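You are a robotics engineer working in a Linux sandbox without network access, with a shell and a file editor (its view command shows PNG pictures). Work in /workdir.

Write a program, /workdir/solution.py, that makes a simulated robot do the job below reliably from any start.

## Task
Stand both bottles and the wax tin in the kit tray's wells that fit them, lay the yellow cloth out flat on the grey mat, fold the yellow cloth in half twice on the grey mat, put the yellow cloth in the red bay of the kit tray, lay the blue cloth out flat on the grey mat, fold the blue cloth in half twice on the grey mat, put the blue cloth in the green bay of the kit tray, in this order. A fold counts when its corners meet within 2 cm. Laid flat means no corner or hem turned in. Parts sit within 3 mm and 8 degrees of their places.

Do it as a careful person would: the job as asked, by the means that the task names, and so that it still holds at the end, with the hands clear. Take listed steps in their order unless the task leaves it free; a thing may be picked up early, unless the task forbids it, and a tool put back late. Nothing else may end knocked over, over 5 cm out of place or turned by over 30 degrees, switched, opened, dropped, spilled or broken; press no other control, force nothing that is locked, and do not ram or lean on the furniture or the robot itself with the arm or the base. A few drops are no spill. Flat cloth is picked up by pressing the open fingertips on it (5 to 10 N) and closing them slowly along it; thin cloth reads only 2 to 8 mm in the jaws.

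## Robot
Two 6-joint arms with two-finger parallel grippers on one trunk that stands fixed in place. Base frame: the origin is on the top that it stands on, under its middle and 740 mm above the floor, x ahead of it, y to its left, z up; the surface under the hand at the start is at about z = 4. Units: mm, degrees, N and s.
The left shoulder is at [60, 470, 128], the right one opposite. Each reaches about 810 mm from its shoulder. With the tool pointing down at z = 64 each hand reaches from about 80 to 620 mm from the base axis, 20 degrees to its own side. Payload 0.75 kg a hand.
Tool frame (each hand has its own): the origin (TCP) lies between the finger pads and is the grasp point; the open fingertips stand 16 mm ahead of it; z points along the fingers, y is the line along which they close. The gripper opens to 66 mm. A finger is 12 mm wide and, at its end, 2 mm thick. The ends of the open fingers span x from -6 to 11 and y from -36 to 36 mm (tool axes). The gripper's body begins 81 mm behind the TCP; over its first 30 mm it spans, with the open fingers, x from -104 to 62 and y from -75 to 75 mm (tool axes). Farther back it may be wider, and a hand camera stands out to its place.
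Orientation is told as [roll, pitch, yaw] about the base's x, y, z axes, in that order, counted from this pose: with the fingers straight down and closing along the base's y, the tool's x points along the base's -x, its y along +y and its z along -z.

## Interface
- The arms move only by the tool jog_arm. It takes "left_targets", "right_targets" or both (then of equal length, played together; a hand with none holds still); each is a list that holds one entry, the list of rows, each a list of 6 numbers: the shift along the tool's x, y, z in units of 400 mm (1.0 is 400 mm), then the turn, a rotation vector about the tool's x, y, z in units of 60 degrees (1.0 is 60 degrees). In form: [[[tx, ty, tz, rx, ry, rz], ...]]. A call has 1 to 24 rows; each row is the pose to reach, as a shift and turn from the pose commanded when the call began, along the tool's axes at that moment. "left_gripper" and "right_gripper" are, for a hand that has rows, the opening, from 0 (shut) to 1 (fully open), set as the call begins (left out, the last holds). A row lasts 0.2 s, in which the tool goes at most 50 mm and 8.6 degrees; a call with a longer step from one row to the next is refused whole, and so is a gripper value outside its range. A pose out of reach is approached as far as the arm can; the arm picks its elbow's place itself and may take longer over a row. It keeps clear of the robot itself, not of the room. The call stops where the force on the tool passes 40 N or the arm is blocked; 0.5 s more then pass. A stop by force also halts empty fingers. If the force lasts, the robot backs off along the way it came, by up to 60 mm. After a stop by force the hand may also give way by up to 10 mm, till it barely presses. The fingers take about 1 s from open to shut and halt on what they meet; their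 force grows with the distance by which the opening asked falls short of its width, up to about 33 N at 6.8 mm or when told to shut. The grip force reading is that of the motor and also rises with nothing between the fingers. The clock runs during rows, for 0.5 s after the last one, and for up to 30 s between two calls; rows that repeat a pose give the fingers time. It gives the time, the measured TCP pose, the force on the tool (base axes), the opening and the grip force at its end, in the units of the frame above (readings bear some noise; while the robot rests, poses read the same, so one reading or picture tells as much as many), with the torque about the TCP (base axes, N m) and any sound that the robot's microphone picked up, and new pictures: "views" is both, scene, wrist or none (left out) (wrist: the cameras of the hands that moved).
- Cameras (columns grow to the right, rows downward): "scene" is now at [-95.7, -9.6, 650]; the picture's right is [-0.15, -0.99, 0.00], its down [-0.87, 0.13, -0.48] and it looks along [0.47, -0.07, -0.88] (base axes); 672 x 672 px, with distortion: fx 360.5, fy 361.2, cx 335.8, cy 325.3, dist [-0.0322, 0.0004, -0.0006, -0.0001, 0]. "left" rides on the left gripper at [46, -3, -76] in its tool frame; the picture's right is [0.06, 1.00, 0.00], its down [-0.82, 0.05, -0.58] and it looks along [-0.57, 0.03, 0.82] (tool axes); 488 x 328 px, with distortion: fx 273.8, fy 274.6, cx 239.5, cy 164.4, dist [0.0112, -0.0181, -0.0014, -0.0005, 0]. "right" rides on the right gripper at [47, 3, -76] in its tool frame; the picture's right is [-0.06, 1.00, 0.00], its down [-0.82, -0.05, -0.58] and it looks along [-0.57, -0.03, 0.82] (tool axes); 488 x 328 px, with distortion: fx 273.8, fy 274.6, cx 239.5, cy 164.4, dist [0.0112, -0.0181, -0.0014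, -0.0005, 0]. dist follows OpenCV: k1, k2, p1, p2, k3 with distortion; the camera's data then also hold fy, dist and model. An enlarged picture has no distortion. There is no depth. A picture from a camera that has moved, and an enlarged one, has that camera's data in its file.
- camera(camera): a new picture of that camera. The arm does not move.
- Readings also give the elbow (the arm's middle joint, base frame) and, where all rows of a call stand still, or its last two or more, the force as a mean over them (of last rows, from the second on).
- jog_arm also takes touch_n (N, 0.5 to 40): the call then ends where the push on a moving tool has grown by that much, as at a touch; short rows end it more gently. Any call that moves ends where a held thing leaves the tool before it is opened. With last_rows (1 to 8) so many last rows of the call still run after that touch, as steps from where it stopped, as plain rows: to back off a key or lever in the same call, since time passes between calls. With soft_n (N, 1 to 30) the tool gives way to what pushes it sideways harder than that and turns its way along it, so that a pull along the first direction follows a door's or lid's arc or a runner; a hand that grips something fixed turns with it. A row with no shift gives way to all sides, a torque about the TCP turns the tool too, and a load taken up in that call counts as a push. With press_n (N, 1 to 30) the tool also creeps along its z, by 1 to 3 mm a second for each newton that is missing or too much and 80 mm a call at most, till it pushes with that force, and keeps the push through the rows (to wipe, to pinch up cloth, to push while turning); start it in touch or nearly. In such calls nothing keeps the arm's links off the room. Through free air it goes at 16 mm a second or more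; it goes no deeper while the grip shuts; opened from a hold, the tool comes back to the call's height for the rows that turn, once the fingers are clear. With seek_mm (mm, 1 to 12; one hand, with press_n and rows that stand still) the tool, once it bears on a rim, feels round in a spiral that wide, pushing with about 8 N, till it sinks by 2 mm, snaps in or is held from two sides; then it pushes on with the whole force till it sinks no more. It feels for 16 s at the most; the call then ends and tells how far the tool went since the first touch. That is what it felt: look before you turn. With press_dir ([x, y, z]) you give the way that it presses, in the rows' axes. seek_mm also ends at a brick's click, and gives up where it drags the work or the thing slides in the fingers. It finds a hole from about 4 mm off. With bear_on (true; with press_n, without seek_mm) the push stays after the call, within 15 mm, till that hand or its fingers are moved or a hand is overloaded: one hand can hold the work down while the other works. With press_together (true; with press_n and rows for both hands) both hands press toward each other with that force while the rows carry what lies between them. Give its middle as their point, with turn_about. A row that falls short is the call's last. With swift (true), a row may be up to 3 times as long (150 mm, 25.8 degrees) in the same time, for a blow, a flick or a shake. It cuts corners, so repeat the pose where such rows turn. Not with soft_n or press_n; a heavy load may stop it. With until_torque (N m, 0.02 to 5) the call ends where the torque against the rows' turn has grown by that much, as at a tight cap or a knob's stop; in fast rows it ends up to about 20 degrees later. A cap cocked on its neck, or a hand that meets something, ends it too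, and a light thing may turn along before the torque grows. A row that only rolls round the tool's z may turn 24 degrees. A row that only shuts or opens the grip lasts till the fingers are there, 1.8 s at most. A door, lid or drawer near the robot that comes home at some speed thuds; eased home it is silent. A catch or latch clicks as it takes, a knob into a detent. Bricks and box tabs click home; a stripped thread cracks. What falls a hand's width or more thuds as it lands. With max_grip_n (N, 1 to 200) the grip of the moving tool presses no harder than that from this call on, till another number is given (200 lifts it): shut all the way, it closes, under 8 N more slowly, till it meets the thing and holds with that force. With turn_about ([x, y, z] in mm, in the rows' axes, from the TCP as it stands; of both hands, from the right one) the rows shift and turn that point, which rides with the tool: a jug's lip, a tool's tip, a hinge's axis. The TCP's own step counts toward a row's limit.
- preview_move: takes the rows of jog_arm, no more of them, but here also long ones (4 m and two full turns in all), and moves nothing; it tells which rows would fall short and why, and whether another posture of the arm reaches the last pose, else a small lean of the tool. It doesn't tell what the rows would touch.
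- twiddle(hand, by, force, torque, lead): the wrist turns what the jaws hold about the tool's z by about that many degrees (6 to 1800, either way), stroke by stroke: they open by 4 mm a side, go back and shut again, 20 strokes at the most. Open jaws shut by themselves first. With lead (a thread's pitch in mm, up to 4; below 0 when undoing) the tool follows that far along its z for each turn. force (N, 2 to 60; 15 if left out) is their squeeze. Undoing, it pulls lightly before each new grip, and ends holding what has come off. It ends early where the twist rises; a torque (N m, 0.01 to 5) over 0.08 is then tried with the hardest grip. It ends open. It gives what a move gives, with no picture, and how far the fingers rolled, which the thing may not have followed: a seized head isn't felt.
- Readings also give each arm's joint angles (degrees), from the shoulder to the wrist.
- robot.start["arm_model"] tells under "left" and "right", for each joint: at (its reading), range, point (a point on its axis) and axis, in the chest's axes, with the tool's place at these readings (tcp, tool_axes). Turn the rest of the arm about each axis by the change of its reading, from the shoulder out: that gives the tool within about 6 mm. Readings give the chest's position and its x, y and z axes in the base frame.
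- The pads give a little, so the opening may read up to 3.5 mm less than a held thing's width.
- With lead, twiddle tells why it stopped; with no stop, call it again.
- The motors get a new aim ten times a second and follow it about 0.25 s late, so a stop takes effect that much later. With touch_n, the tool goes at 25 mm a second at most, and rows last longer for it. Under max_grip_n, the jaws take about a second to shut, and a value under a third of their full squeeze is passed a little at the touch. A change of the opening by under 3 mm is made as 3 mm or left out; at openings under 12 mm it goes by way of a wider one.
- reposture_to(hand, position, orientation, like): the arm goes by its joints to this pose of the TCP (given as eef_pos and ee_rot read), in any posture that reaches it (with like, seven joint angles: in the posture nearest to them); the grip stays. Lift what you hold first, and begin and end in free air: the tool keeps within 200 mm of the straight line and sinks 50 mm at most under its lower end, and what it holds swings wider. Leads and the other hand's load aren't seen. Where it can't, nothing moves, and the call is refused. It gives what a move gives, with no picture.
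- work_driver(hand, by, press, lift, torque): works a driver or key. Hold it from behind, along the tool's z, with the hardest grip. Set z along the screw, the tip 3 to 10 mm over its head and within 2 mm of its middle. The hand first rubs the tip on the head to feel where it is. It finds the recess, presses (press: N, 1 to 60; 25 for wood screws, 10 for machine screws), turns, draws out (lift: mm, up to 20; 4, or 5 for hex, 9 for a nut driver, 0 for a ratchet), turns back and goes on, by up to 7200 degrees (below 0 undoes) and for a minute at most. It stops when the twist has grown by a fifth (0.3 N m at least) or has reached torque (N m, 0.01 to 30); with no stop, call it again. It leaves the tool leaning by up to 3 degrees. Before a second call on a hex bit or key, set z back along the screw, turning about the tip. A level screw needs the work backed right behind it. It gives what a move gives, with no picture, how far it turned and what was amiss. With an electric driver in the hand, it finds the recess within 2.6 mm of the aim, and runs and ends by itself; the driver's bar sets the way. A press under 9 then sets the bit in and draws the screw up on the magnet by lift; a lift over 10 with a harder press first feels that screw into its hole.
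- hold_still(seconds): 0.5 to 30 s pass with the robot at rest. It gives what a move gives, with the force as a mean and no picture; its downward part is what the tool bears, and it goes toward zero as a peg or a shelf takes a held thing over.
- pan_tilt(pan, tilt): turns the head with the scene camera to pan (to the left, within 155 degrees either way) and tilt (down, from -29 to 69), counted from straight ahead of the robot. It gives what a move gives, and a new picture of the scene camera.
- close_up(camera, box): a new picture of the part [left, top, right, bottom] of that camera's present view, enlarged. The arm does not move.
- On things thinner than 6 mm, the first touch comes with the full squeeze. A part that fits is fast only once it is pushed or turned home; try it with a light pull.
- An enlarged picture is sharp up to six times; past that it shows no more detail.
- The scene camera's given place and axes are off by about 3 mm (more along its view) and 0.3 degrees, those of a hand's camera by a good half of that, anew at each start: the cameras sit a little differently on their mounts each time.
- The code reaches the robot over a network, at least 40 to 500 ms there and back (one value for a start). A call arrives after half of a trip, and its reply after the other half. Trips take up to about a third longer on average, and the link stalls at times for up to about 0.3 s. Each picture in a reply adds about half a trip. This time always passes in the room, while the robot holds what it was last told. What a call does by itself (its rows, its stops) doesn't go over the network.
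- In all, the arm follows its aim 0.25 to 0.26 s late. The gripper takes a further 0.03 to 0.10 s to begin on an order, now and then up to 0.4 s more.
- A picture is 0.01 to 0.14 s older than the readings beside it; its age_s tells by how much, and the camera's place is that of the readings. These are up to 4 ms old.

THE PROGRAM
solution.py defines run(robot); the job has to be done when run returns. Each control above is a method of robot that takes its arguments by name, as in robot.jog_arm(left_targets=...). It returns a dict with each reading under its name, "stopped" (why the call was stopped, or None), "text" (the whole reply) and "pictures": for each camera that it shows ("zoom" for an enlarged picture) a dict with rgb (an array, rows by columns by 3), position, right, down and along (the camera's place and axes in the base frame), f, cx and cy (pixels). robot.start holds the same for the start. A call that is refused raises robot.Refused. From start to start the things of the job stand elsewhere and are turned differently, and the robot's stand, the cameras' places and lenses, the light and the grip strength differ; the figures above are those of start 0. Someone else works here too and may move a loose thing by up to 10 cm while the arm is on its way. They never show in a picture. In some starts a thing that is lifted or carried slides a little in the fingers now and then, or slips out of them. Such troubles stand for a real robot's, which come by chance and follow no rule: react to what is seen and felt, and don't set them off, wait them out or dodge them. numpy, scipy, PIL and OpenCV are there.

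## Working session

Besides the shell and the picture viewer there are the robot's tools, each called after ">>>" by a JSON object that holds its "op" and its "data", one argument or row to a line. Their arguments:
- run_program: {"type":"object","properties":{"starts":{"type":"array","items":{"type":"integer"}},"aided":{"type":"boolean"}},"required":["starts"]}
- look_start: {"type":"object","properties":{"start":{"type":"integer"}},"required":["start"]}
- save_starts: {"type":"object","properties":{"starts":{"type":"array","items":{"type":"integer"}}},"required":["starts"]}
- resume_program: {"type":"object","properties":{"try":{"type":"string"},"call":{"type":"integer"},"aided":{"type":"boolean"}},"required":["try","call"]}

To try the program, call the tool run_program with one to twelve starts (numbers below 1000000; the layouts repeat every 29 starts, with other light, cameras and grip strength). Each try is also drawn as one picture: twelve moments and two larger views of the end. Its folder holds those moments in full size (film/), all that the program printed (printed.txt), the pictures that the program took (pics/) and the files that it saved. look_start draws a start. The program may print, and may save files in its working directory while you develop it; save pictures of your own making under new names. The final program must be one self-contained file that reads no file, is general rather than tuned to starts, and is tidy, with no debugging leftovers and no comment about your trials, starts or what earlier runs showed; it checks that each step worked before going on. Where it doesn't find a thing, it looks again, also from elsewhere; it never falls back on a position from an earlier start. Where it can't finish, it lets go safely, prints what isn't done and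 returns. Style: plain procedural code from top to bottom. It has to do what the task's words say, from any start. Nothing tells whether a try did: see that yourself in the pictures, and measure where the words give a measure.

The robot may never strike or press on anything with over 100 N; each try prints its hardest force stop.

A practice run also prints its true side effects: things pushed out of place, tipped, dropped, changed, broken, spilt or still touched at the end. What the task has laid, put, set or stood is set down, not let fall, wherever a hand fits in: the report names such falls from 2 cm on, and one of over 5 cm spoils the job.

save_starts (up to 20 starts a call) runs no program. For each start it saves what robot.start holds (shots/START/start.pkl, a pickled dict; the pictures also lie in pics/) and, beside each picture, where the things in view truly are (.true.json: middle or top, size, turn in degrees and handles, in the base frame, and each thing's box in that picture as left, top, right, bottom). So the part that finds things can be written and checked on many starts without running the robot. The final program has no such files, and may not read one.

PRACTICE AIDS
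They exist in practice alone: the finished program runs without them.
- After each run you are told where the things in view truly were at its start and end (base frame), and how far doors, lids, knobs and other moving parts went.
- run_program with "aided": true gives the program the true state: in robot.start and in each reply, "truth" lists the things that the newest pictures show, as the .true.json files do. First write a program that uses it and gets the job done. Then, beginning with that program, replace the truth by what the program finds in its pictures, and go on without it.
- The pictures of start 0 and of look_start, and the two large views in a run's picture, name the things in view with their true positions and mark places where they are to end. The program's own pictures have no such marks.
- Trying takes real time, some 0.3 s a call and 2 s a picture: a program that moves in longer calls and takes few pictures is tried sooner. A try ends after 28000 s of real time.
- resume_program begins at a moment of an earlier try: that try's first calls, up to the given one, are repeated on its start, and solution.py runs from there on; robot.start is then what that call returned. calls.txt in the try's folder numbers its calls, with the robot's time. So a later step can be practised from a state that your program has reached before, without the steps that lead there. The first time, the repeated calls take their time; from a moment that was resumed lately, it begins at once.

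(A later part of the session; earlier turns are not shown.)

```bash
cd /workdir; cat src/p4_cloth.py src/p6_spread.py
```

```text
# ---------------------------------------------------------------- seeing cloth

CLOTH_SIZE = {"yellow": 253.0, "blue": 253.0}


def region_mask(camera, corners):
    """The pixels that show the inside of a polygon."""
    border = np.vstack([np.linspace(a, b, 12) for a, b in zip(corners, np.roll(corners, -1, 0))])
    mask = np.zeros(camera["rgb"].shape[:2], np.uint8)
    return cv2.fillPoly(mask, [project(camera, border).round().astype(np.int32)], 1) > 0


def free_table():
    """The table to the left of the tray."""
    near, far = placed([[-TRAY_SIZE[0] / 2, TRAY_SIZE[1] / 2 + 4], [TRAY_SIZE[0] / 2, TRAY_SIZE[1] / 2 + 4]], state["tray"])
    return np.insert([[10, near[1]], near, far, [745, far[1]], [745, 560], [10, 560]], 2, 0, 1)


def cloth_mask(camera, colour, region):
    _, hue, saturation, value = balanced(camera)
    if colour == "yellow":
        mask = (hue > 34) & (hue < 85) & (saturation > 0.24) & (value > 0.15)
    else:
        mask = (hue > 195) & (hue < 240) & (saturation > 0.22) & (value > 0.12)
    return biggest(opened(mask & region_mask(camera, region), 3))


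def cloth_shape(camera, colour, z, region):
    """The cloth's outline at height z (anticlockwise, a point each mm), its area and its tips; None if unseen."""
    mask = cloth_mask(camera, colour, region)
    if mask.sum() < 300:
        return None
    contour = max(cv2.findContours(mask.astype(np.uint8), cv2.RETR_EXTERNAL, cv2.CHAIN_APPROX_NONE)[0], key=len)
    ring = on_plane(camera, gaussian_filter1d(contour[:, 0].astype(float), 1.2, axis=0, mode="wrap"), z)[:, :2]
    area = cv2.contourArea(ring.astype(np.float32), True)
    ring = ring[::1 if area > 0 else -1]
    ring = np.vstack([ring, ring[:1]])
    walked = np.r_[0, np.cumsum(np.linalg.norm(np.diff(ring, axis=0), axis=1))]
    outline = np.stack([np.interp(np.arange(walked[-1]), walked, ring[:, k]) for k in (0, 1)], 1)
    light = cv2.GaussianBlur(camera["rgb"].astype(np.float32).mean(2), (0, 0), 1.5)
    shape = {"outline": outline, "area": abs(area), "middle": on_plane(camera, np.argwhere(mask)[::7, ::-1], z).mean(0)[:2]}
    shape["tips"] = find_tips(outline, lambda points: sample(light, project(camera, np.insert(points, 2, z, -1))))
    return shape


def fit_line(points):
    """A point on the best line through the points, its way from the first to the last, and the scatter."""
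    middle = points.mean(0)
    _, spread, axes = np.linalg.svd(points - middle, full_matrices=False)
    return middle, axes[0] * np.sign(axes[0] @ (points[-1] - points[0])), spread[1] / np.sqrt(len(points))


def cross(a, b):
    return a[..., 0] * b[..., 1] - a[..., 1] * b[..., 0]


def crossing(first, second):
    return first[0] + first[1] * cross(second[0] - first[0], second[1]) / (cross(first[1], second[1]) + 1e-9)


def find_tips(outline, light_at):
    """The pointed places of an outline. Each is rated by how much it looks like a corner of one flat layer."""
    ahead, behind = np.roll(outline, -16, 0) - outline, np.roll(outline, 16, 0) - outline
    angles = np.degrees(np.arctan2(cross(ahead, behind), (ahead * behind).sum(1))) % 360
    tips = []
    for index in np.flatnonzero((angles == minimum_filter1d(angles, 25, mode="wrap")) & (angles < 140)):
        sides = [fit_line(outline.take(index + way * np.arange(5, 28), 0, mode="wrap")) for way in (1, -1)]
        place, angle = outline[index], (heading(sides[1][1]) - heading(sides[0][1])) % 360
        blunt = distance(crossing(*sides), place)
        spokes = toward(heading(sides[0][1]) + angle * np.linspace(0.18, 0.82, 9)).T
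        light = light_at(place + np.arange(9, 34, 2)[:, None, None] * spokes)
        uneven = np.std(light) / np.mean(light)
        flaws = [(angle - 90) / 16, max(blunt - 1.2, 0) / 1.6, (sides[0][2] + sides[1][2]) / 1.2, uneven / 0.05]
        tips.append({"place": place, "index": index, "angle": angle, "sides": [side[1] for side in sides], "flaws": flaws,
                     "inward": toward(heading(sides[0][1]) + angle / 2), "clean": 1 / (1 + np.sum(np.square(flaws)) / 2)})
    return tips


def quadrilateral(outline):
    """The corners (near left, near right, far right, far left) where the outline's four main sides cross."""
    corners = cv2.boxPoints(cv2.minAreaRect(outline.astype(np.float32))).astype(float)
    corners = corners[np.argsort([(heading(corner - corners.mean(0)) - 90) % 360 for corner in corners])]
    for band in (30, 12, 5):
        lines = []
        for a, b in zip(corners, np.roll(corners, -1, 0)):
            along, off = (outline - a) @ unit(b - a) / distance(a, b), cross(unit(b - a), outline - a)
            near = np.flatnonzero((np.abs(along - 0.5) < 0.38) & (np.abs(off) < band))
            lines.append(fit_line(outline[near[np.argsort(along[near])]]) if len(near) > 20 else (a, unit(b - a)))
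        corners = np.array([crossing(lines[k - 1], lines[k]) for k in range(4)])
    return corners


def squared_up(shape):
    """Add to a shape its quadrilateral, the sides' lengths, and how far the outline strays from corners and sides."""
    corners, outline = quadrilateral(shape["outline"]), shape["outline"]
    ends = list(zip(corners, np.roll(corners, -1, 0)))
    off = np.min([cross(unit(b - a), outline - a) for a, b in ends], 0)
    from_corners = np.linalg.norm(outline[:, None] - corners, axis=2)
    return dict(shape, corners=corners, sides=np.array([distance(a, b) for a, b in ends]), missing=from_corners.min(0),
                ragged=np.abs(off[from_corners.min(1) > 25]).max(initial=0))


def see_cloth(colour, lift=1.5):
    """The shape of a cloth that lies on the table, from an enlarged picture."""
    park(*HANDS)
    for _ in range(3):
        rough = cloth_shape(scene_picture(), colour, MAT_TOP, free_table())
        if rough:
            camera = scene_zoom(np.insert(rough["outline"], 2, MAT_TOP, 1))
            shape = cloth_shape(camera, colour, surface(rough["middle"]) + lift, free_table())
            if shape and shape["area"] > 0.1 * CLOTH_SIZE[colour] ** 2:
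                report(colour, squared_up(shape))
                return squared_up(shape)
    raise GiveUp(f"the {colour} cloth was not found")


# ---------------------------------------------------------------- spreading a cloth

def bite_of(tip):
    """How far inside and outside a tip the two fingers come down."""
    return tip.get("bite") or (34.0, 9.0)


def corner_pinches(hand, tip):
    """The ways in which a hand can pinch a tip of the cloth, as (cost, pose), best first."""
    bite = bite_of(tip)
    place = tip["place"] + tip["inward"] * (bite[0] - bite[1]) / 2
    ways = []
    for skew in (0, 25, -25, 50, -50):
        for yaw in heading(tip["inward"]) + skew + np.array([90, -90]):
            for least in (0, 8, 16, 24):
                p = pinch_pose(hand, place, yaw, least)
                if p is not None and off_tray(place + np.outer([-1, 1], toward(yaw + 90)) * sum(bite) / 2).min() > 14:
                    ways.append((abs(skew) / 25 + np.linalg.norm(p[4:]) / 30 + abs(p[3] - outward(hand, place)) / 200, p))
    return sorted(ways, key=lambda way: way[0])


def landing_yaw(hand, p, inward, turn, way):
    """The yaw that lays a corner, pinched at p, with its other face up, once the cloth is turned and faces way along x."""
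    facing_way = turn + wrap(heading([way, 0]) - heading(jaw_line(p, inward)) - turn)
    return p[3] + facing_way + 45 * way * SIDE[hand]


def pair_pinch(tips, middle):
    """The cost, the poses at which the hands pinch their tips together, and the yaws at which they lay them; or None."""
    across = tips["left"]["place"] - tips["right"]["place"]
    turn, way = wrap(90 - heading(across)), np.sign(cross(middle - tips["right"]["place"], across))
    ways = {hand: [] for hand in HANDS}
    for hand in HANDS:
        for cost, p in corner_pinches(hand, tips[hand]):
            yaw = landing_yaw(hand, p, tips[hand]["inward"], turn, way)
            twist = abs(yaw - outward(hand, state["mat"][:2] + [0, 110 * SIDE[hand]]))
            if twist < 135:
                ways[hand].append((cost + twist / 400, p, yaw))
    for left, right in sorted(((a, b) for a in ways["left"] for b in ways["right"]), key=lambda pair: pair[0][0] ** 2 + pair[1][0] ** 2)[:300]:
        poses = {"left": left[1], "right": right[1]}
        closed = {hand: shifted(p, 18 * jaw_line(p, tips[hand]["inward"])) for hand, p in poses.items()}
        if clearance(closed) > 10 and clearance(poses) > 10:
            return {"cost": left[0] + right[0], "tips": tips, "turn": turn, "way": way,
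                    "poses": poses, "yaws": {"left": left[2], "right": right[2]}}
    return None


def pair_merit(a, b, size, round_trip):
    """How likely two tips are neighbouring corners: clean ones, with one straight hem between them."""
    walk = abs(wrap(a["index"] - b["index"], round_trip))
    return (np.hypot(a["clean"], 0.2) * np.hypot(b["clean"], 0.2) * (distance(a["place"], b["place"]) / walk) ** 3
            * np.interp(walk / size, [0.5, 0.95, 1.04, 1.12], [0.2, 1, 1, 0.03]))


def stretched(plan, middle, z, span, share=1.0):
    """The hands' poses with the cloth between them, when they have made that share of the turn which lines it up."""
    half = span / 2 * toward(90 - (1 - share) * plan["turn"])
    return holding_poses({hand: np.r_[middle + SIDE[hand] * half, z] for hand in HANDS},
                         {hand: p[3] + share * (plan["yaws"][hand] - p[3]) for hand, p in plan["poses"].items()})


def lifting_steps(plan, size):
    """The steps from a pinch of two tips to where the cloth hangs free over the mat."""
    ends = [tip["place"] + bite_of(tip)[0] * jaw_line(plan["poses"][hand], tip["inward"]) for hand, tip in plan["tips"].items()]
    between, over = np.mean(ends, 0), np.array([np.clip(state["mat"][0], 300, 360), state["mat"][1]])
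    return [stretched(plan, between + share * (over - between), z, distance(*ends) - 12, share)
            for share, z in ((0, 90), (0.25, 190), (0.5, size + 10), (0.75, size + 30), (1, size + 30))]


def best_pair(shape, tips, size):
    """The best way to take two tips together, with its merit; or None."""
    pairs = [(pair_merit(a, b, size, len(shape["outline"])), a, b) for a in tips for b in tips
             if a["place"][1] - b["place"][1] > -0.25 * distance(a["place"], b["place"]) and distance(a["place"], b["place"]) > 100]
    best = None
    for merit, a, b in sorted(pairs, key=lambda pair: -pair[0])[:10]:
        if best and best["merit"] > merit:
            break
        plan = pair_pinch({"left": a, "right": b}, shape["middle"])
        if plan and (not best or merit / (1 + plan["cost"] / 4) > best["merit"]):
            try:
                best = dict(plan, merit=merit / (1 + plan["cost"] / 4), lift=lifting_steps(plan, size))
            except Setback:
                continue
    return best


def corner_tips(shape):
    """The corners of a shape's quadrilateral as tips."""
    corners, tips = shape["corners"], []
    for k, corner in enumerate(corners):
        sides = [unit(corners[k - 3] - corner), unit(corners[k - 1] - corner)]
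        tips.append({"place": corner, "sides": sides, "inward": unit(sum(sides)), "clean": 1 / (1 + (shape["missing"][k] / 20) ** 2),
                     "index": np.linalg.norm(shape["outline"] - corner, axis=1).argmin()})
    return tips


def trail(hand, p, inward, stroke, size):
    """Lift the cloth that a hand has pinched at p so that it falls open, and draw it out across the mat. Returns where the hand let go."""
    mat = state["mat"]
    tail, head = (np.array([215, -110]), np.array([370, 190])) if hand == "left" else (np.array([220, 170]), mat[:2] + [70, -120])
    yaw = outward(hand, head) + wrap(p[3] + heading(head - tail) - heading(jaw_line(p, inward)) - outward(hand, head))
    yaw = np.clip(yaw, outward(hand, head) - 130, outward(hand, head) + 130)
    long = 1.36 * size
    carry({hand: shifted(p, [0, 0, 60])}, {hand: holding_pose(hand, [*(0.8 * p[:2] + 0.2 * tail), long], (p[3] + yaw) / 2)},
          {hand: holding_pose(hand, [*tail, long + 20], yaw)}, pace=30, rest=3)
    tilt = 25 * unit(tail - head)
    carry(*[{hand: holding_pose(hand, [*(tail + share * (head - tail)), z], yaw, share * tilt)}
            for share, z in ((0.2, long - 70), (0.75, 70), (1, 30))], pace=25)
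    set_down({hand: holding_pose(hand, [*head, surface(head) + 8], yaw, tilt)}, {hand: unit(tail - head)}, stroke)
    return head + 20 * unit(head - tail)


def best_single(tips):
    """The hand, the tip and the pose for taking one of the tips."""
    options = [(tip["clean"] / (1 + cost / 4), hand, tip, p) for tip in tips for hand in HANDS for cost, p in corner_pinches(hand, tip)[:1]]
    if not options:
        raise GiveUp("the cloth is out of reach")
    return max(options, key=lambda option: option[0])[1:]


def draw_out(shape, size):
    """Trail the cloth by its best tip."""
    hand, tip, p = best_single(shape["tips"])
    pinch({hand: p}, {hand: sum(bite_of(tip))}, {hand: tip["inward"]})
    return [(trail(hand, p, tip["inward"], bite_of(tip)[0], size), tip["clean"])]


def shake_out(tips, size):
    """Trail a doubled cloth by a pleat of its top layer, so that the layers part."""
    hand, tip, p = best_single([dict(tip, bite=(72.0, -28.0)) for tip in tips])
    pinch({hand: p}, {hand: sum(bite_of(tip))}, {hand: tip["inward"]}, 4, 0)
    trail(hand, p, tip["inward"], 20, size)
    return []


def pinch_pair(plan):
    return pinch(plan["poses"], {hand: sum(bite_of(plan["tips"][hand])) for hand in HANDS}, {hand: plan["tips"][hand]["inward"] for hand in HANDS})


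def lay_middle():
    """The place on the mat at which both hands reach a flat cloth best."""
    mat = state["mat"]
    return mat[:2] + np.clip([370, -25] - mat[:2], -12, 12)


def stretch_and_lay(plan, size):
    """Lift the cloth by two tips, stretch it between the hands and draw it down on the mat, over the mat's edge."""
    pinch_pair(plan)
    carry(*plan["lift"], pace=30)
    taut = pull_taut() - 4
    span, middle, way = min(taut, size - 20), lay_middle(), plan["way"]
    inset = np.clip((size - span) / 2, 15, 30)
    start = np.array([max(state["mat"][0] - way * (MAT_SIZE / 2 + 55), 135 if span > 170 else 220), middle[1]])
    end = middle + [way * (size / 2 - inset - 10), 0]
    print("   SPAN", round(taut), "way", way, [gap(hand) for hand in HANDS])
    carry(stretched(plan, start - [way * 15, 0], size + 30, span), pace=25, rest=3)
    places = {hand: end + [0, SIDE[hand] * span / 2] for hand in HANDS}
    inwards = {hand: unit([-way, -SIDE[hand]]) for hand in HANDS}
    downs = holding_poses({hand: np.r_[places[hand], MAT_TOP + 8] for hand in HANDS}, plan["yaws"],
                          {hand: 25 * inwards[hand] for hand in HANDS})
    carry(*[stretched(plan, start + [way * far, 0], size - drop, span) for far, drop in ((0, 10), (50, 45), (110, 95))],
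          stretched(plan, end - [way * 70, 0], 65, span), raised(downs, 16), pace=20)
    set_down(downs, inwards, 1.4 * inset)
    return [(places[hand] - 25 * inwards[hand], plan["tips"][hand]["clean"] * (1 if size - 80 < taut < size - 20 else 0.4)) for hand in HANDS]


def on_mat(points, margin=0.0):
    mat = state["mat"]
    return np.abs((np.asarray(points) - mat[:2]) @ turn_z(mat[2])[:2, :2]).max() < MAT_SIZE / 2 - margin


def nearly_flat(shape, size):
    return np.abs(shape["sides"] / size - 1).max() < 0.08 and shape["area"] > 0.88 * size ** 2


def lies_flat(shape, size):
    """An upturned near corner seems to fall shorter than a far one, as the camera sees it aslant."""
    return np.abs(shape["sides"] / size - 1).max() < 0.04 and shape["ragged"] < 11 and np.all(shape["missing"] < [14, 17, 10, 10])


def spread(colour, doubled=False):
    """Lay a cloth out flat on the mat. Returns its shape."""
    size, known, ironed, slid, best, stalled = CLOTH_SIZE[colour], [], 0, 0, 0.0, 0
    for turn in range(30):
        shape = see_cloth(colour)
        stalled = stalled + 1 if shape["area"] < min(0.68 * size ** 2, best + 0.05 * size ** 2) else 0
        best = max(best, shape["area"])
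        try:
            if nearly_flat(shape, size) and abs(heading(shape["corners"][0] - shape["corners"][1]) - 90) < 14 and slid < 3:
                middle = shape["corners"].mean(0)
                rough = [k for k, corner in enumerate(shape["corners"]) if ironed < 2 and shape["missing"][k] > (10 if ironed else 7)
                         or not ironed and any(distance(corner, place) < 45 for place, _ in known)]
                if not on_mat(shape["corners"], 2) or distance(middle, lay_middle()) > 32:
                    slid += 1
                    slide(shape, (lay_middle() + state["mat"][:2]) / 2 - middle)
                    continue
                if rough:
                    ironed += 1
                    for k in rough:
                        iron(corner_tips(shape)[k], "left" if k in (0, 3) else "right", np.clip(2 * shape["missing"][k] + 22, 48, 85))
                    continue
                if lies_flat(shape, size):
                    return shape
            ironed = slid = 0
            if stalled > 1 or doubled and turn == 0 and best < 0.6 * size ** 2:
                known, best, stalled = shake_out(shape["tips"] if turn else corner_tips(shape)[1:2], size), 0.0, 0
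                continue
            for tip in shape["tips"]:
                tip["clean"] = max([tip["clean"]] + [0.6 * clean for place, clean in known if distance(place, tip["place"]) < 30])
            pair = best_pair(shape, shape["tips"], size)
            print("   PAIR", pair and ([t["place"].round().tolist() for t in pair["tips"].values()], round(pair["merit"], 3)))
            known = stretch_and_lay(pair, size) if pair and pair["merit"] > (0.04 if turn else 0.1) else draw_out(shape, size)
        except (Setback, state["robot"].Refused) as trouble:
            print("   SETBACK", trouble)
            let_go()
            known = []
    raise GiveUp(f"the {colour} cloth would not lie flat")
```

```bash
cd /workdir; cp -r src dev/src_029; cat dev/sum.py; cat dev/resume.py | head -60
```

```text
import re,sys
run=sys.argv[1]
import glob
for d in sorted(glob.glob(f'runs/{run}_start*'),key=lambda s:int(s.split('start')[1])):
    out=[];ph=''
    for l in open(d+'/log.txt'):
        l=l.strip()
        if l.startswith('CASE'):
            o=dict(x.split('=') for x in l.split()[3:]); out.append('\n'+l.split()[1]+l.split()[2][0]+' '+' '.join(k[:2]+o[k] for k in sys.argv[2].split(','))); ph=''
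        elif l in('FOLD1','FOLD2','EVEN','STOW','TAKEBACK'): ph=l
        elif l.startswith('PINCH') and ph: out.append('g'+'/'.join(re.findall(r"'[lr]', ([\d.]+)",l)))
        elif l.startswith('OWN'):
            t=l.split()[1]; out.append(t+('@'+l.split('t=')[1] if t=='flat' else re.search(r't=\d+ (.*)',l).group(1).replace(' ','')))
        elif l.startswith(('SETBACK','GIVEUP')): out.append(('!' if ph else 's!')+l.split(None,1)[1][:14])
    print(' '.join(out),end='')
print()
RESUME={}
```

>>> {"op": "run_program", "data": {
  "starts": [0,1,2,3,4,5,6,7,8,9,10,11],
  "aided": true
}}

```text
start 0: the program ran to its end; ended at 994 s after 556 calls; force stops 0; side effects: none; picture: runs/029_start0/film.png
truly, at the start (base frame, mm): white polish bottle middle [347.0, -538.0, 55.0], turned 105.0 degrees; lemon oil bottle middle [552.0, -510.0, 43.0], turned 119.0 degrees; wax tin middle [234.0, -532.0, 17.0], turned -158.0 degrees; yellow cloth middle [217.0, 231.0, 16.0], its own corners [[189.0, 257.0, 2.0], [171.0, 189.0, 36.0], [260.0, 122.0, 7.0], [281.0, 345.0, 5.0]], 40% lying open; grey mat top [345.0, -10.0, 4.0], turned -90.0 degrees; red bay of the kit tray top [267.0, -297.0, 5.0], turned -90.0 degrees; blue cloth middle [496.0, 291.0, 15.0], its own corners [[422.0, 325.0, 1.0], [485.0, 272.0, 1.0], [597.0, 255.0, 1.0], [527.0, 289.0, 33.0]], 23% lying open; green bay of the kit tray top [444.0, -297.0, 5.0], turned -90.0 degrees; kit tray middle [355.0, -330.0, 12.0], turned -90.0 degrees
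truly, at the end (base frame, mm): white polish bottle middle [347.0, -538.0, 55.0], turned 105.0 degrees; lemon oil bottle middle [552.0, -510.0, 43.0], turned 119.0 degrees; wax tin middle [234.0, -532.0, 17.0], turned -158.0 degrees; yellow cloth middle [278.0, -303.0, 9.0], its own corners [[330.0, -360.0, 10.0], [334.0, -365.0, 18.0], [338.0, -368.0, 12.0], [315.0, -365.0, 18.0]], 27% lying open; grey mat top [345.0, -10.0, 4.0], turned -90.0 degrees; red bay of the kit tray top [267.0, -297.0, 5.0], turned -90.0 degrees; blue cloth middle [456.0, -303.0, 11.0], its own corners [[508.0, -367.0, 10.0], [502.0, -351.0, 8.0], [513.0, -359.0, 10.0], [517.0, -357.0, 6.0]], 24% lying open; green bay of the kit tray top [444.0, -297.0, 5.0], turned -90.0 degrees; kit tray middle [355.0, -330.0, 12.0], turned -90.0 degrees

start 1: the program ran to its end; ended at 864 s after 565 calls; force stops 0; side effects: none; picture: runs/029_start1/film.png
truly, at the start (base frame, mm): white polish bottle middle [180.0, -535.0, 55.0], turned 179.0 degrees; lemon oil bottle middle [386.0, -569.0, 43.0], turned -100.0 degrees; wax tin middle [266.0, -517.0, 17.0], turned 173.0 degrees; yellow cloth middle [287.0, 342.0, 17.0], its own corners [[278.0, 355.0, 1.0], [223.0, 269.0, 18.0], [318.0, 224.0, 1.0], [360.0, 449.0, 5.0]], 41% lying open; grey mat top [395.0, -10.0, 4.0], turned -90.0 degrees; red bay of the kit tray top [317.0, -297.0, 5.0], turned -90.0 degrees; blue cloth middle [554.0, 245.0, 14.0], its own corners [[470.0, 299.0, 1.0], [526.0, 255.0, 1.0], [649.0, 195.0, 1.0], [645.0, 319.0, 1.0]], 30% lying open; green bay of the kit tray top [494.0, -297.0, 5.0], turned -90.0 degrees; kit tray middle [405.0, -330.0, 12.0], turned -90.0 degrees
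truly, at the end (base frame, mm): white polish bottle middle [180.0, -535.0, 55.0], turned 179.0 degrees; lemon oil bottle middle [386.0, -569.0, 43.0], turned -100.0 degrees; wax tin middle [266.0, -517.0, 17.0], turned 173.0 degrees; yellow cloth middle [380.0, -7.0, 6.0], its own corners [[480.0, -134.0, 19.0], [498.0, 93.0, 9.0], [277.0, 131.0, 6.0], [255.0, -111.0, 19.0]], 95% lying open; grey mat top [395.0, -10.0, 4.0], turned -90.0 degrees; red bay of the kit tray top [317.0, -297.0, 5.0], turned -90.0 degrees; blue cloth middle [554.0, 245.0, 14.0], its own corners [[470.0, 299.0, 1.0], [526.0, 255.0, 1.0], [649.0, 195.0, 1.0], [645.0, 319.0, 1.0]], 30% lying open; green bay of the kit tray top [494.0, -297.0, 5.0], turned -90.0 degrees; kit tray middle [405.0, -330.0, 12.0], turned -90.0 degrees

start 2: the program ran to its end; ended at 889 s after 500 calls; force stops 0; side effects: none; picture: runs/029_start2/film.png
truly, at the start (base frame, mm): white polish bottle middle [421.0, -581.0, 55.0], turned -85.0 degrees; lemon oil bottle middle [308.0, -534.0, 43.0], turned -30.0 degrees; wax tin middle [533.0, -538.0, 17.0], turned -53.0 degrees; yellow cloth middle [279.0, 255.0, 16.0], its own corners [[252.0, 277.0, 1.0], [199.0, 187.0, 2.0], [284.0, 133.0, 27.0], [386.0, 299.0, 4.0]], 40% lying open; grey mat top [395.0, -10.0, 4.0], turned -90.0 degrees; red bay of the kit tray top [316.0, -297.0, 5.0], turned -90.0 degrees; blue cloth middle [582.0, 227.0, 14.0], its own corners [[503.0, 284.0, 1.0], [554.0, 233.0, 1.0], [691.0, 173.0, 1.0], [640.0, 319.0, 1.0]], 32% lying open; green bay of the kit tray top [493.0, -297.0, 5.0], turned -90.0 degrees; kit tray middle [405.0, -330.0, 12.0], turned -90.0 degrees
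truly, at the end (base frame, mm): white polish bottle middle [421.0, -581.0, 55.0], turned -85.0 degrees; lemon oil bottle middle [308.0, -534.0, 43.0], turned -30.0 degrees; wax tin middle [533.0, -538.0, 17.0], turned -53.0 degrees; yellow cloth middle [385.0, -25.0, 5.0], its own corners [[262.0, 99.0, 5.0], [505.0, 89.0, 21.0], [508.0, -151.0, 5.0], [264.0, -143.0, 6.0]], 98% lying open; grey mat top [395.0, -10.0, 4.0], turned -90.0 degrees; red bay of the kit tray top [316.0, -297.0, 5.0], turned -90.0 degrees; blue cloth middle [582.0, 227.0, 14.0], its own corners [[503.0, 284.0, 1.0], [554.0, 233.0, 1.0], [691.0, 173.0, 1.0], [640.0, 319.0, 1.0]], 32% lying open; green bay of the kit tray top [493.0, -297.0, 5.0], turned -90.0 degrees; kit tray middle [405.0, -330.0, 12.0], turned -90.0 degrees

start 3: the program ran to its end; ended at 828 s after 524 calls; force stops 0; side effects: none; picture: runs/029_start3/film.png
truly, at the start (base frame, mm): white polish bottle middle [267.0, -634.0, 55.0], turned 23.0 degrees; lemon oil bottle middle [460.0, -589.0, 43.0], turned 18.0 degrees; wax tin middle [583.0, -597.0, 17.0], turned -161.0 degrees; yellow cloth middle [246.0, 256.0, 15.0], its own corners [[248.0, 259.0, 1.0], [169.0, 234.0, 30.0], [237.0, 137.0, 1.0], [350.0, 284.0, 2.0]], 39% lying open; grey mat top [395.0, -60.0, 4.0], turned -90.0 degrees; red bay of the kit tray top [316.0, -347.0, 5.0], turned -90.0 degrees; blue cloth middle [548.0, 212.0, 15.0], its own corners [[459.0, 218.0, 1.0], [532.0, 197.0, 1.0], [639.0, 176.0, 1.0], [615.0, 298.0, 1.0]], 29% lying open; green bay of the kit tray top [493.0, -347.0, 5.0], turned -90.0 degrees; kit tray middle [405.0, -380.0, 12.0], turned -90.0 degrees
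truly, at the end (base frame, mm): white polish bottle middle [267.0, -634.0, 55.0], turned 23.0 degrees; lemon oil bottle middle [460.0, -589.0, 43.0], turned 18.0 degrees; wax tin middle [583.0, -597.0, 17.0], turned -161.0 degrees; yellow cloth middle [341.0, -350.0, 10.0], its own corners [[401.0, -408.0, 23.0], [382.0, -413.0, 11.0], [388.0, -418.0, 9.0], [401.0, -412.0, 15.0]], 26% lying open; grey mat top [395.0, -60.0, 4.0], turned -90.0 degrees; red bay of the kit tray top [316.0, -347.0, 5.0], turned -90.0 degrees; blue cloth middle [548.0, 212.0, 15.0], its own corners [[459.0, 218.0, 1.0], [532.0, 197.0, 1.0], [639.0, 176.0, 1.0], [615.0, 298.0, 1.0]], 29% lying open; green bay of the kit tray top [493.0, -347.0, 5.0], turned -90.0 degrees; kit tray middle [405.0, -380.0, 12.0], turned -90.0 degrees

start 4: the program ran to its end; ended at 858 s after 534 calls; force stops 0; side effects: none; picture: runs/029_start4/film.png
truly, at the start (base frame, mm): white polish bottle middle [380.0, -519.0, 55.0], turned 83.0 degrees; lemon oil bottle middle [202.0, -551.0, 43.0], turned 93.0 degrees; wax tin middle [645.0, -528.0, 17.0], turned -30.0 degrees; yellow cloth middle [286.0, 326.0, 14.0], its own corners [[270.0, 340.0, 1.0], [186.0, 272.0, 2.0], [279.0, 204.0, 1.0], [377.0, 380.0, 1.0]], 43% lying open; grey mat top [395.0, -10.0, 4.0], turned -90.0 degrees; red bay of the kit tray top [316.0, -297.0, 5.0], turned -90.0 degrees; blue cloth middle [549.0, 260.0, 17.0], its own corners [[480.0, 307.0, 1.0], [532.0, 247.0, 1.0], [611.0, 166.0, 1.0], [550.0, 234.0, 42.0]], 25% lying open; green bay of the kit tray top [493.0, -297.0, 5.0], turned -90.0 degrees; kit tray middle [405.0, -330.0, 12.0], turned -90.0 degrees
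truly, at the end (base frame, mm): white polish bottle middle [380.0, -519.0, 55.0], turned 83.0 degrees; lemon oil bottle middle [202.0, -551.0, 43.0], turned 93.0 degrees; wax tin middle [645.0, -528.0, 17.0], turned -30.0 degrees; yellow cloth middle [335.0, -303.0, 10.0], its own corners [[382.0, -365.0, 21.0], [391.0, -354.0, 24.0], [384.0, -365.0, 8.0], [383.0, -366.0, 6.0]], 25% lying open; grey mat top [395.0, -10.0, 4.0], turned -90.0 degrees; red bay of the kit tray top [316.0, -297.0, 5.0], turned -90.0 degrees; blue cloth middle [382.0, -38.0, 5.0], its own corners [[498.0, -167.0, 13.0], [258.0, -146.0, 23.0], [263.0, 95.0, 5.0], [508.0, 81.0, 5.0]], 98% lying open; green bay of the kit tray top [493.0, -297.0, 5.0], turned -90.0 degrees; kit tray middle [405.0, -330.0, 12.0], turned -90.0 degrees

start 5: the program ran to its end; ended at 896 s after 552 calls; force stops 0; side effects: none; picture: runs/029_start5/film.png
truly, at the start (base frame, mm): white polish bottle middle [129.0, -585.0, 55.0], turned -157.0 degrees; lemon oil bottle middle [321.0, -529.0, 43.0], turned -172.0 degrees; wax tin middle [471.0, -537.0, 17.0], turned 169.0 degrees; yellow cloth middle [137.0, 248.0, 16.0], its own corners [[136.0, 261.0, 1.0], [64.0, 190.0, 21.0], [114.0, 141.0, 6.0], [254.0, 308.0, 2.0]], 40% lying open; grey mat top [295.0, -10.0, 4.0], turned -90.0 degrees; red bay of the kit tray top [216.0, -297.0, 5.0], turned -90.0 degrees; blue cloth middle [465.0, 251.0, 14.0], its own corners [[390.0, 305.0, 1.0], [450.0, 246.0, 1.0], [547.0, 201.0, 1.0], [549.0, 335.0, 1.0]], 31% lying open; green bay of the kit tray top [393.0, -297.0, 5.0], turned -90.0 degrees
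truly, at the end (base frame, mm): white polish bottle middle [129.0, -585.0, 55.0], turned -157.0 degrees; lemon oil bottle middle [321.0, -529.0, 43.0], turned -172.0 degrees; wax tin middle [471.0, -537.0, 17.0], turned 169.0 degrees; yellow cloth middle [234.0, -308.0, 10.0], its own corners [[295.0, -367.0, 13.0], [294.0, -364.0, 12.0], [286.0, -375.0, 7.0], [279.0, -365.0, 20.0]], 25% lying open; grey mat top [295.0, -10.0, 4.0], turned -90.0 degrees; red bay of the kit tray top [215.0, -297.0, 5.0], turned -90.0 degrees; blue cloth middle [403.0, -301.0, 11.0], its own corners [[424.0, -385.0, 6.0], [460.0, -351.0, 6.0], [444.0, -369.0, 6.0], [472.0, -359.0, 6.0]], 28% lying open; green bay of the kit tray top [392.0, -297.0, 5.0], turned -90.0 degrees; kit tray middle [303.0, -331.0, 12.0], turned -90.0 degrees

start 6: the program ran to its end; ended at 738 s after 463 calls; force stops 0; side effects: none; picture: runs/029_start6/film.png
truly, at the start (base frame, mm): white polish bottle middle [371.0, -511.0, 55.0], turned -114.0 degrees; lemon oil bottle middle [472.0, -568.0, 43.0], turned 166.0 degrees; wax tin middle [204.0, -515.0, 17.0], turned -61.0 degrees; yellow cloth middle [264.0, 292.0, 15.0], its own corners [[224.0, 283.0, 1.0], [223.0, 194.0, 2.0], [325.0, 186.0, 8.0], [317.0, 374.0, 1.0]], 42% lying open; grey mat top [395.0, -10.0, 4.0], turned -90.0 degrees; red bay of the kit tray top [316.0, -297.0, 5.0], turned -90.0 degrees; blue cloth middle [568.0, 302.0, 15.0], its own corners [[482.0, 286.0, 1.0], [562.0, 287.0, 1.0], [677.0, 333.0, 1.0], [564.0, 417.0, 1.0]], 32% lying open; green bay of the kit tray top [493.0, -297.0, 5.0], turned -90.0 degrees; kit tray middle [405.0, -330.0, 12.0], turned -90.0 degrees
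truly, at the end (base frame, mm): white polish bottle middle [371.0, -511.0, 55.0], turned -114.0 degrees; lemon oil bottle middle [472.0, -568.0, 43.0], turned 166.0 degrees; wax tin middle [204.0, -515.0, 17.0], turned -61.0 degrees; yellow cloth middle [329.0, -297.0, 10.0], its own corners [[388.0, -356.0, 6.0], [400.0, -344.0, 6.0], [385.0, -350.0, 25.0], [376.0, -348.0, 10.0]], 25% lying open; grey mat top [395.0, -10.0, 4.0], turned -90.0 degrees; red bay of the kit tray top [316.0, -297.0, 5.0], turned -90.0 degrees; blue cloth middle [568.0, 302.0, 15.0], its own corners [[482.0, 286.0, 1.0], [562.0, 287.0, 1.0], [677.0, 333.0, 1.0], [564.0, 417.0, 1.0]], 32% lying open; green bay of the kit tray top [493.0, -297.0, 5.0], turned -90.0 degrees; kit tray middle [405.0, -330.0, 12.0], turned -90.0 degrees

start 7: the program ran to its end; ended at 760 s after 458 calls; force stops 0; side effects: none; picture: runs/029_start7/film.png
truly, at the start (base frame, mm): white polish bottle middle [375.0, -566.0, 55.0], turned -136.0 degrees; lemon oil bottle middle [516.0, -588.0, 43.0], turned 52.0 degrees; wax tin middle [211.0, -581.0, 17.0], turned 179.0 degrees; yellow cloth middle [177.0, 240.0, 17.0], its own corners [[174.0, 234.0, 1.0], [105.0, 203.0, 21.0], [241.0, 139.0, 1.0], [244.0, 333.0, 1.0]], 37% lying open; grey mat top [345.0, -60.0, 4.0], turned -90.0 degrees; red bay of the kit tray top [266.0, -347.0, 5.0], turned -90.0 degrees; blue cloth middle [478.0, 209.0, 13.0], its own corners [[403.0, 249.0, 3.0], [473.0, 192.0, 0.0], [562.0, 168.0, 1.0], [550.0, 290.0, 14.0]], 26% lying open; green bay of the kit tray top [443.0, -347.0, 5.0], turned -90.0 degrees; kit tray middle [355.0, -380.0, 12.0], turned -90.0 degrees
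truly, at the end (base frame, mm): white polish bottle middle [375.0, -566.0, 55.0], turned -136.0 degrees; lemon oil bottle middle [516.0, -588.0, 43.0], turned 52.0 degrees; wax tin middle [211.0, -581.0, 17.0], turned 179.0 degrees; yellow cloth middle [281.0, -352.0, 9.0], its own corners [[320.0, -417.0, 18.0], [335.0, -416.0, 8.0], [338.0, -417.0, 10.0], [336.0, -414.0, 20.0]], 25% lying open; grey mat top [345.0, -60.0, 4.0], turned -90.0 degrees; red bay of the kit tray top [266.0, -347.0, 5.0], turned -90.0 degrees; blue cloth middle [469.0, -354.0, 10.0], its own corners [[528.0, -410.0, 13.0], [527.0, -413.0, 7.0], [510.0, -428.0, 6.0], [521.0, -402.0, 16.0]], 26% lying open; green bay of the kit tray top [443.0, -347.0, 5.0], turned -90.0 degrees; kit tray middle [355.0, -380.0, 12.0], turned -90.0 degrees

start 8: the program ran to its end; ended at 680 s after 424 calls; force stops 0; side effects: none; picture: runs/029_start8/film.png
truly, at the start (base frame, mm): white polish bottle middle [208.0, -515.0, 55.0], turned -150.0 degrees; lemon oil bottle middle [462.0, -502.0, 43.0], turned -141.0 degrees; wax tin middle [396.0, -630.0, 17.0], turned 77.0 degrees; yellow cloth middle [284.0, 319.0, 15.0], its own corners [[275.0, 334.0, 1.0], [227.0, 229.0, 1.0], [318.0, 206.0, 1.0], [369.0, 426.0, 5.0]], 43% lying open; grey mat top [395.0, -10.0, 4.0], turned -90.0 degrees; red bay of the kit tray top [316.0, -297.0, 5.0], turned -90.0 degrees; blue cloth middle [571.0, 243.0, 14.0], its own corners [[478.0, 259.0, 1.0], [556.0, 231.0, 1.0], [678.0, 226.0, 1.0], [621.0, 344.0, 1.0]], 31% lying open; green bay of the kit tray top [493.0, -297.0, 5.0], turned -90.0 degrees; kit tray middle [405.0, -330.0, 12.0], turned -90.0 degrees
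truly, at the end (base frame, mm): white polish bottle middle [208.0, -515.0, 55.0], turned -150.0 degrees; lemon oil bottle middle [462.0, -502.0, 43.0], turned -141.0 degrees; wax tin middle [396.0, -630.0, 17.0], turned 77.0 degrees; yellow cloth middle [329.0, -296.0, 10.0], its own corners [[389.0, -358.0, 11.0], [378.0, -348.0, 6.0], [370.0, -368.0, 6.0], [360.0, -353.0, 6.0]], 25% lying open; grey mat top [395.0, -10.0, 4.0], turned -90.0 degrees; red bay of the kit tray top [316.0, -297.0, 5.0], turned -90.0 degrees; blue cloth middle [571.0, 243.0, 14.0], its own corners [[478.0, 259.0, 1.0], [556.0, 231.0, 1.0], [678.0, 226.0, 1.0], [621.0, 344.0, 1.0]], 31% lying open; green bay of the kit tray top [493.0, -297.0, 5.0], turned -90.0 degrees; kit tray middle [405.0, -330.0, 12.0], turned -90.0 degrees

start 9: the program ran to its end; ended at 851 s after 549 calls; force stops 0; side effects: none; picture: runs/029_start9/film.png
truly, at the start (base frame, mm): white polish bottle middle [350.0, -628.0, 55.0], turned 91.0 degrees; lemon oil bottle middle [600.0, -546.0, 43.0], turned -76.0 degrees; wax tin middle [421.0, -558.0, 17.0], turned -155.0 degrees; yellow cloth middle [252.0, 242.0, 14.0], its own corners [[230.0, 255.0, 1.0], [182.0, 176.0, 1.0], [240.0, 119.0, 5.0], [378.0, 304.0, 4.0]], 46% lying open; grey mat top [395.0, -10.0, 4.0], turned -90.0 degrees; red bay of the kit tray top [316.0, -297.0, 5.0], turned -90.0 degrees; blue cloth middle [501.0, 276.0, 13.0], its own corners [[417.0, 321.0, 1.0], [476.0, 266.0, 1.0], [604.0, 231.0, 1.0], [532.0, 268.0, 13.0]], 27% lying open; green bay of the kit tray top [493.0, -297.0, 5.0], turned -90.0 degrees
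truly, at the end (base frame, mm): white polish bottle middle [350.0, -628.0, 55.0], turned 91.0 degrees; lemon oil bottle middle [600.0, -546.0, 43.0], turned -76.0 degrees; wax tin middle [421.0, -558.0, 17.0], turned -155.0 degrees; yellow cloth middle [342.0, -313.0, 10.0], its own corners [[386.0, -380.0, 8.0], [397.0, -370.0, 6.0], [400.0, -371.0, 15.0], [399.0, -374.0, 18.0]], 26% lying open; grey mat top [395.0, -10.0, 4.0], turned -90.0 degrees; red bay of the kit tray top [316.0, -297.0, 5.0], turned -90.0 degrees; blue cloth middle [373.0, -19.0, 5.0], its own corners [[244.0, -133.0, 11.0], [494.0, -150.0, 5.0], [496.0, 94.0, 16.0], [258.0, 106.0, 20.0]], 97% lying open; green bay of the kit tray top [493.0, -297.0, 5.0], turned -90.0 degrees; kit tray middle [405.0, -330.0, 12.0], turned -90.0 degrees

start 10: the program ran to its end; ended at 811 s after 504 calls; force stops 0; side effects: none; picture: runs/029_start10/film.png
truly, at the start (base frame, mm): white polish bottle middle [352.0, -521.0, 55.0], turned 57.0 degrees; lemon oil bottle middle [366.0, -592.0, 43.0], turned 113.0 degrees; wax tin middle [572.0, -540.0, 17.0], turned -10.0 degrees; yellow cloth middle [265.0, 297.0, 19.0], its own corners [[269.0, 308.0, 1.0], [197.0, 236.0, 1.0], [241.0, 198.0, 1.0], [374.0, 306.0, 3.0]], 33% lying open; grey mat top [395.0, -10.0, 4.0], turned -90.0 degrees; red bay of the kit tray top [316.0, -297.0, 5.0], turned -90.0 degrees; blue cloth middle [519.0, 340.0, 16.0], its own corners [[428.0, 351.0, 1.0], [500.0, 332.0, 1.0], [613.0, 303.0, 1.0], [548.0, 346.0, 26.0]], 25% lying open; green bay of the kit tray top [493.0, -297.0, 5.0], turned -90.0 degrees; kit tray middle [405.0, -330.0, 12.0], turned -90.0 degrees
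truly, at the end (base frame, mm): white polish bottle middle [352.0, -521.0, 55.0], turned 57.0 degrees; lemon oil bottle middle [366.0, -592.0, 43.0], turned 113.0 degrees; wax tin middle [572.0, -540.0, 17.0], turned -10.0 degrees; yellow cloth middle [325.0, -299.0, 10.0], its own corners [[386.0, -355.0, 6.0], [377.0, -349.0, 20.0], [384.0, -358.0, 15.0], [381.0, -359.0, 14.0]], 25% lying open; grey mat top [395.0, -10.0, 4.0], turned -90.0 degrees; red bay of the kit tray top [316.0, -297.0, 5.0], turned -90.0 degrees; blue cloth middle [519.0, 340.0, 16.0], its own corners [[428.0, 351.0, 1.0], [500.0, 332.0, 1.0], [613.0, 303.0, 1.0], [548.0, 346.0, 26.0]], 25% lying open; green bay of the kit tray top [493.0, -297.0, 5.0], turned -90.0 degrees; kit tray middle [405.0, -330.0, 12.0], turned -90.0 degrees

start 11: the program ran to its end; ended at 868 s after 551 calls; force stops 0; side effects: none; picture: runs/029_start11/film.png
truly, at the start (base frame, mm): white polish bottle middle [486.0, -515.0, 55.0], turned 177.0 degrees; lemon oil bottle middle [530.0, -587.0, 43.0], turned -125.0 degrees; wax tin middle [355.0, -547.0, 17.0], turned -103.0 degrees; yellow cloth middle [278.0, 325.0, 15.0], its own corners [[269.0, 328.0, 1.0], [242.0, 234.0, 1.0], [299.0, 216.0, 1.0], [360.0, 433.0, 6.0]], 41% lying open; grey mat top [395.0, -10.0, 4.0], turned -90.0 degrees; red bay of the kit tray top [316.0, -297.0, 5.0], turned -90.0 degrees; blue cloth middle [565.0, 263.0, 14.0], its own corners [[470.0, 273.0, 1.0], [545.0, 260.0, 1.0], [678.0, 267.0, 1.0], [615.0, 357.0, 1.0]], 30% lying open; green bay of the kit tray top [493.0, -297.0, 5.0], turned -90.0 degrees; kit tray middle [405.0, -330.0, 12.0], turned -90.0 degrees
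truly, at the end (base frame, mm): white polish bottle middle [486.0, -515.0, 55.0], turned 177.0 degrees; lemon oil bottle middle [530.0, -587.0, 43.0], turned -125.0 degrees; wax tin middle [355.0, -547.0, 17.0], turned -103.0 degrees; yellow cloth middle [345.0, -300.0, 12.0], its own corners [[398.0, -358.0, 12.0], [400.0, -359.0, 16.0], [400.0, -367.0, 17.0], [392.0, -342.0, 14.0]], 24% lying open; grey mat top [395.0, -10.0, 4.0], turned -90.0 degrees; red bay of the kit tray top [316.0, -297.0, 5.0], turned -90.0 degrees; blue cloth middle [520.0, -298.0, 10.0], its own corners [[573.0, -354.0, 30.0], [571.0, -340.0, 20.0], [548.0, -381.0, 9.0], [553.0, -336.0, 25.0]], 27% lying open; green bay of the kit tray top [493.0, -297.0, 5.0], turned -90.0 degrees; kit tray middle [405.0, -330.0, 12.0], turned -90.0 degrees
```

```bash
cd /workdir; python3 dev/sum.py 029 tilt,from,bite,aside
```

```text
0y ti3.5 fr58 bi36 as0 flat@255 g5.8/8.3 one[11,3] g2.2 two[18,21] g2.2 hang[14,34] bay[21,23] pat[23,24] 
0b ti5 fr48 bi46 as20 flat@815 g6.8/7.9 one[11,5] g2.2 two[18,18] g7.9 g2.9 hang[31,31] bay[16,16] pat[17,17]
1y ti3.5 fr58 bi46 as0 s!time
2y ti3.5 fr48 bi54 as0 s!time
3y ti3.5 fr48 bi36 as20 flat@217 g2.3/4.0 one[2,12] g9.7 g2.1 two[163,164] !bad fold 
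3y ti5 fr58 bi46 as0 flat@662 g2.3/2.9 one[13,4] g2.1 two[11,15] g9.2 g2.5 hang[32,32] bay[21,24] pat[20,23]
4y ti5 fr58 bi46 as20 flat@441 g8.0/4.0 one[2,2] g3.1 two[8,19] g6.9 g3.6 hang[53,54] bay[14,24] pat[14,23] 
4b ti3.5 fr48 bi54 as0 s!time
5y ti5 fr58 bi54 as20 flat@228 g3.8/3.3 one[1,15] g2.4 two[10,18] g6.2 g2.4 hang[37,41] bay[15,17] pat[16,18] 
5b ti3.5 fr48 bi36 as0 flat@743 g4.8/2.1 one[5,2] g1.9 two[34,34] g2.4 hang[43,62] bay[57,57] pat[55,55]
6y ti5 fr48 bi36 as0 flat@575 g7.0/6.1 one[14,10] g2.2 two[24,29] g7.9 g2.5 hang[43,43] bay[25,27] pat[24,25]
7y ti5 fr48 bi46 as0 flat@220 g2.8/2.5 one[8,5] g2.5 two[8,13] g2.5 hang[24,35] bay[17,19] pat[18,20] 
7b ti3.5 fr58 bi54 as20 flat@596 g2.8/3.1 one[6,13] g4.7 two[16,17] g9.3 g3.4 hang[43,44] bay[29,34] pat[28,30]
8y ti3.5 fr58 bi54 as0 flat@487 g6.6/5.6 one[1,8] g1.8 g1.4 g5.6 two[23,23] g7.0 g3.1 hang[32,35] bay[29,31] pat[29,30]
9y ti3.5 fr58 bi36 as20 flat@154 g2.2/5.9 one[5,11] g3.1 two[17,18] g8.4 g2.2 hang[30,37] bay[15,16] pat[17,18] 
9b ti5 fr48 bi46 as0 s!time
10y ti3.5 fr48 bi46 as20 flat@668 g7.6/1.8 one[12,11] g3.0 two[9,17] g4.1 hang[33,39] bay[10,19] pat[11,18]
11y ti3.5 fr48 bi54 as20 flat@379 g5.0/2.2 one[6,10] g2.2 two[22,22] g9.4 g2.5 hang[27,29] bay[25,26] pat[27,27] 
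11b ti5 fr58 bi36 as0 flat@689 g5.0/2.5 one[14,13] g2.5 two[22,26] g6.8 g6.5 g2.5 hang[48,60] bay[48,49] pat[47,48]
```

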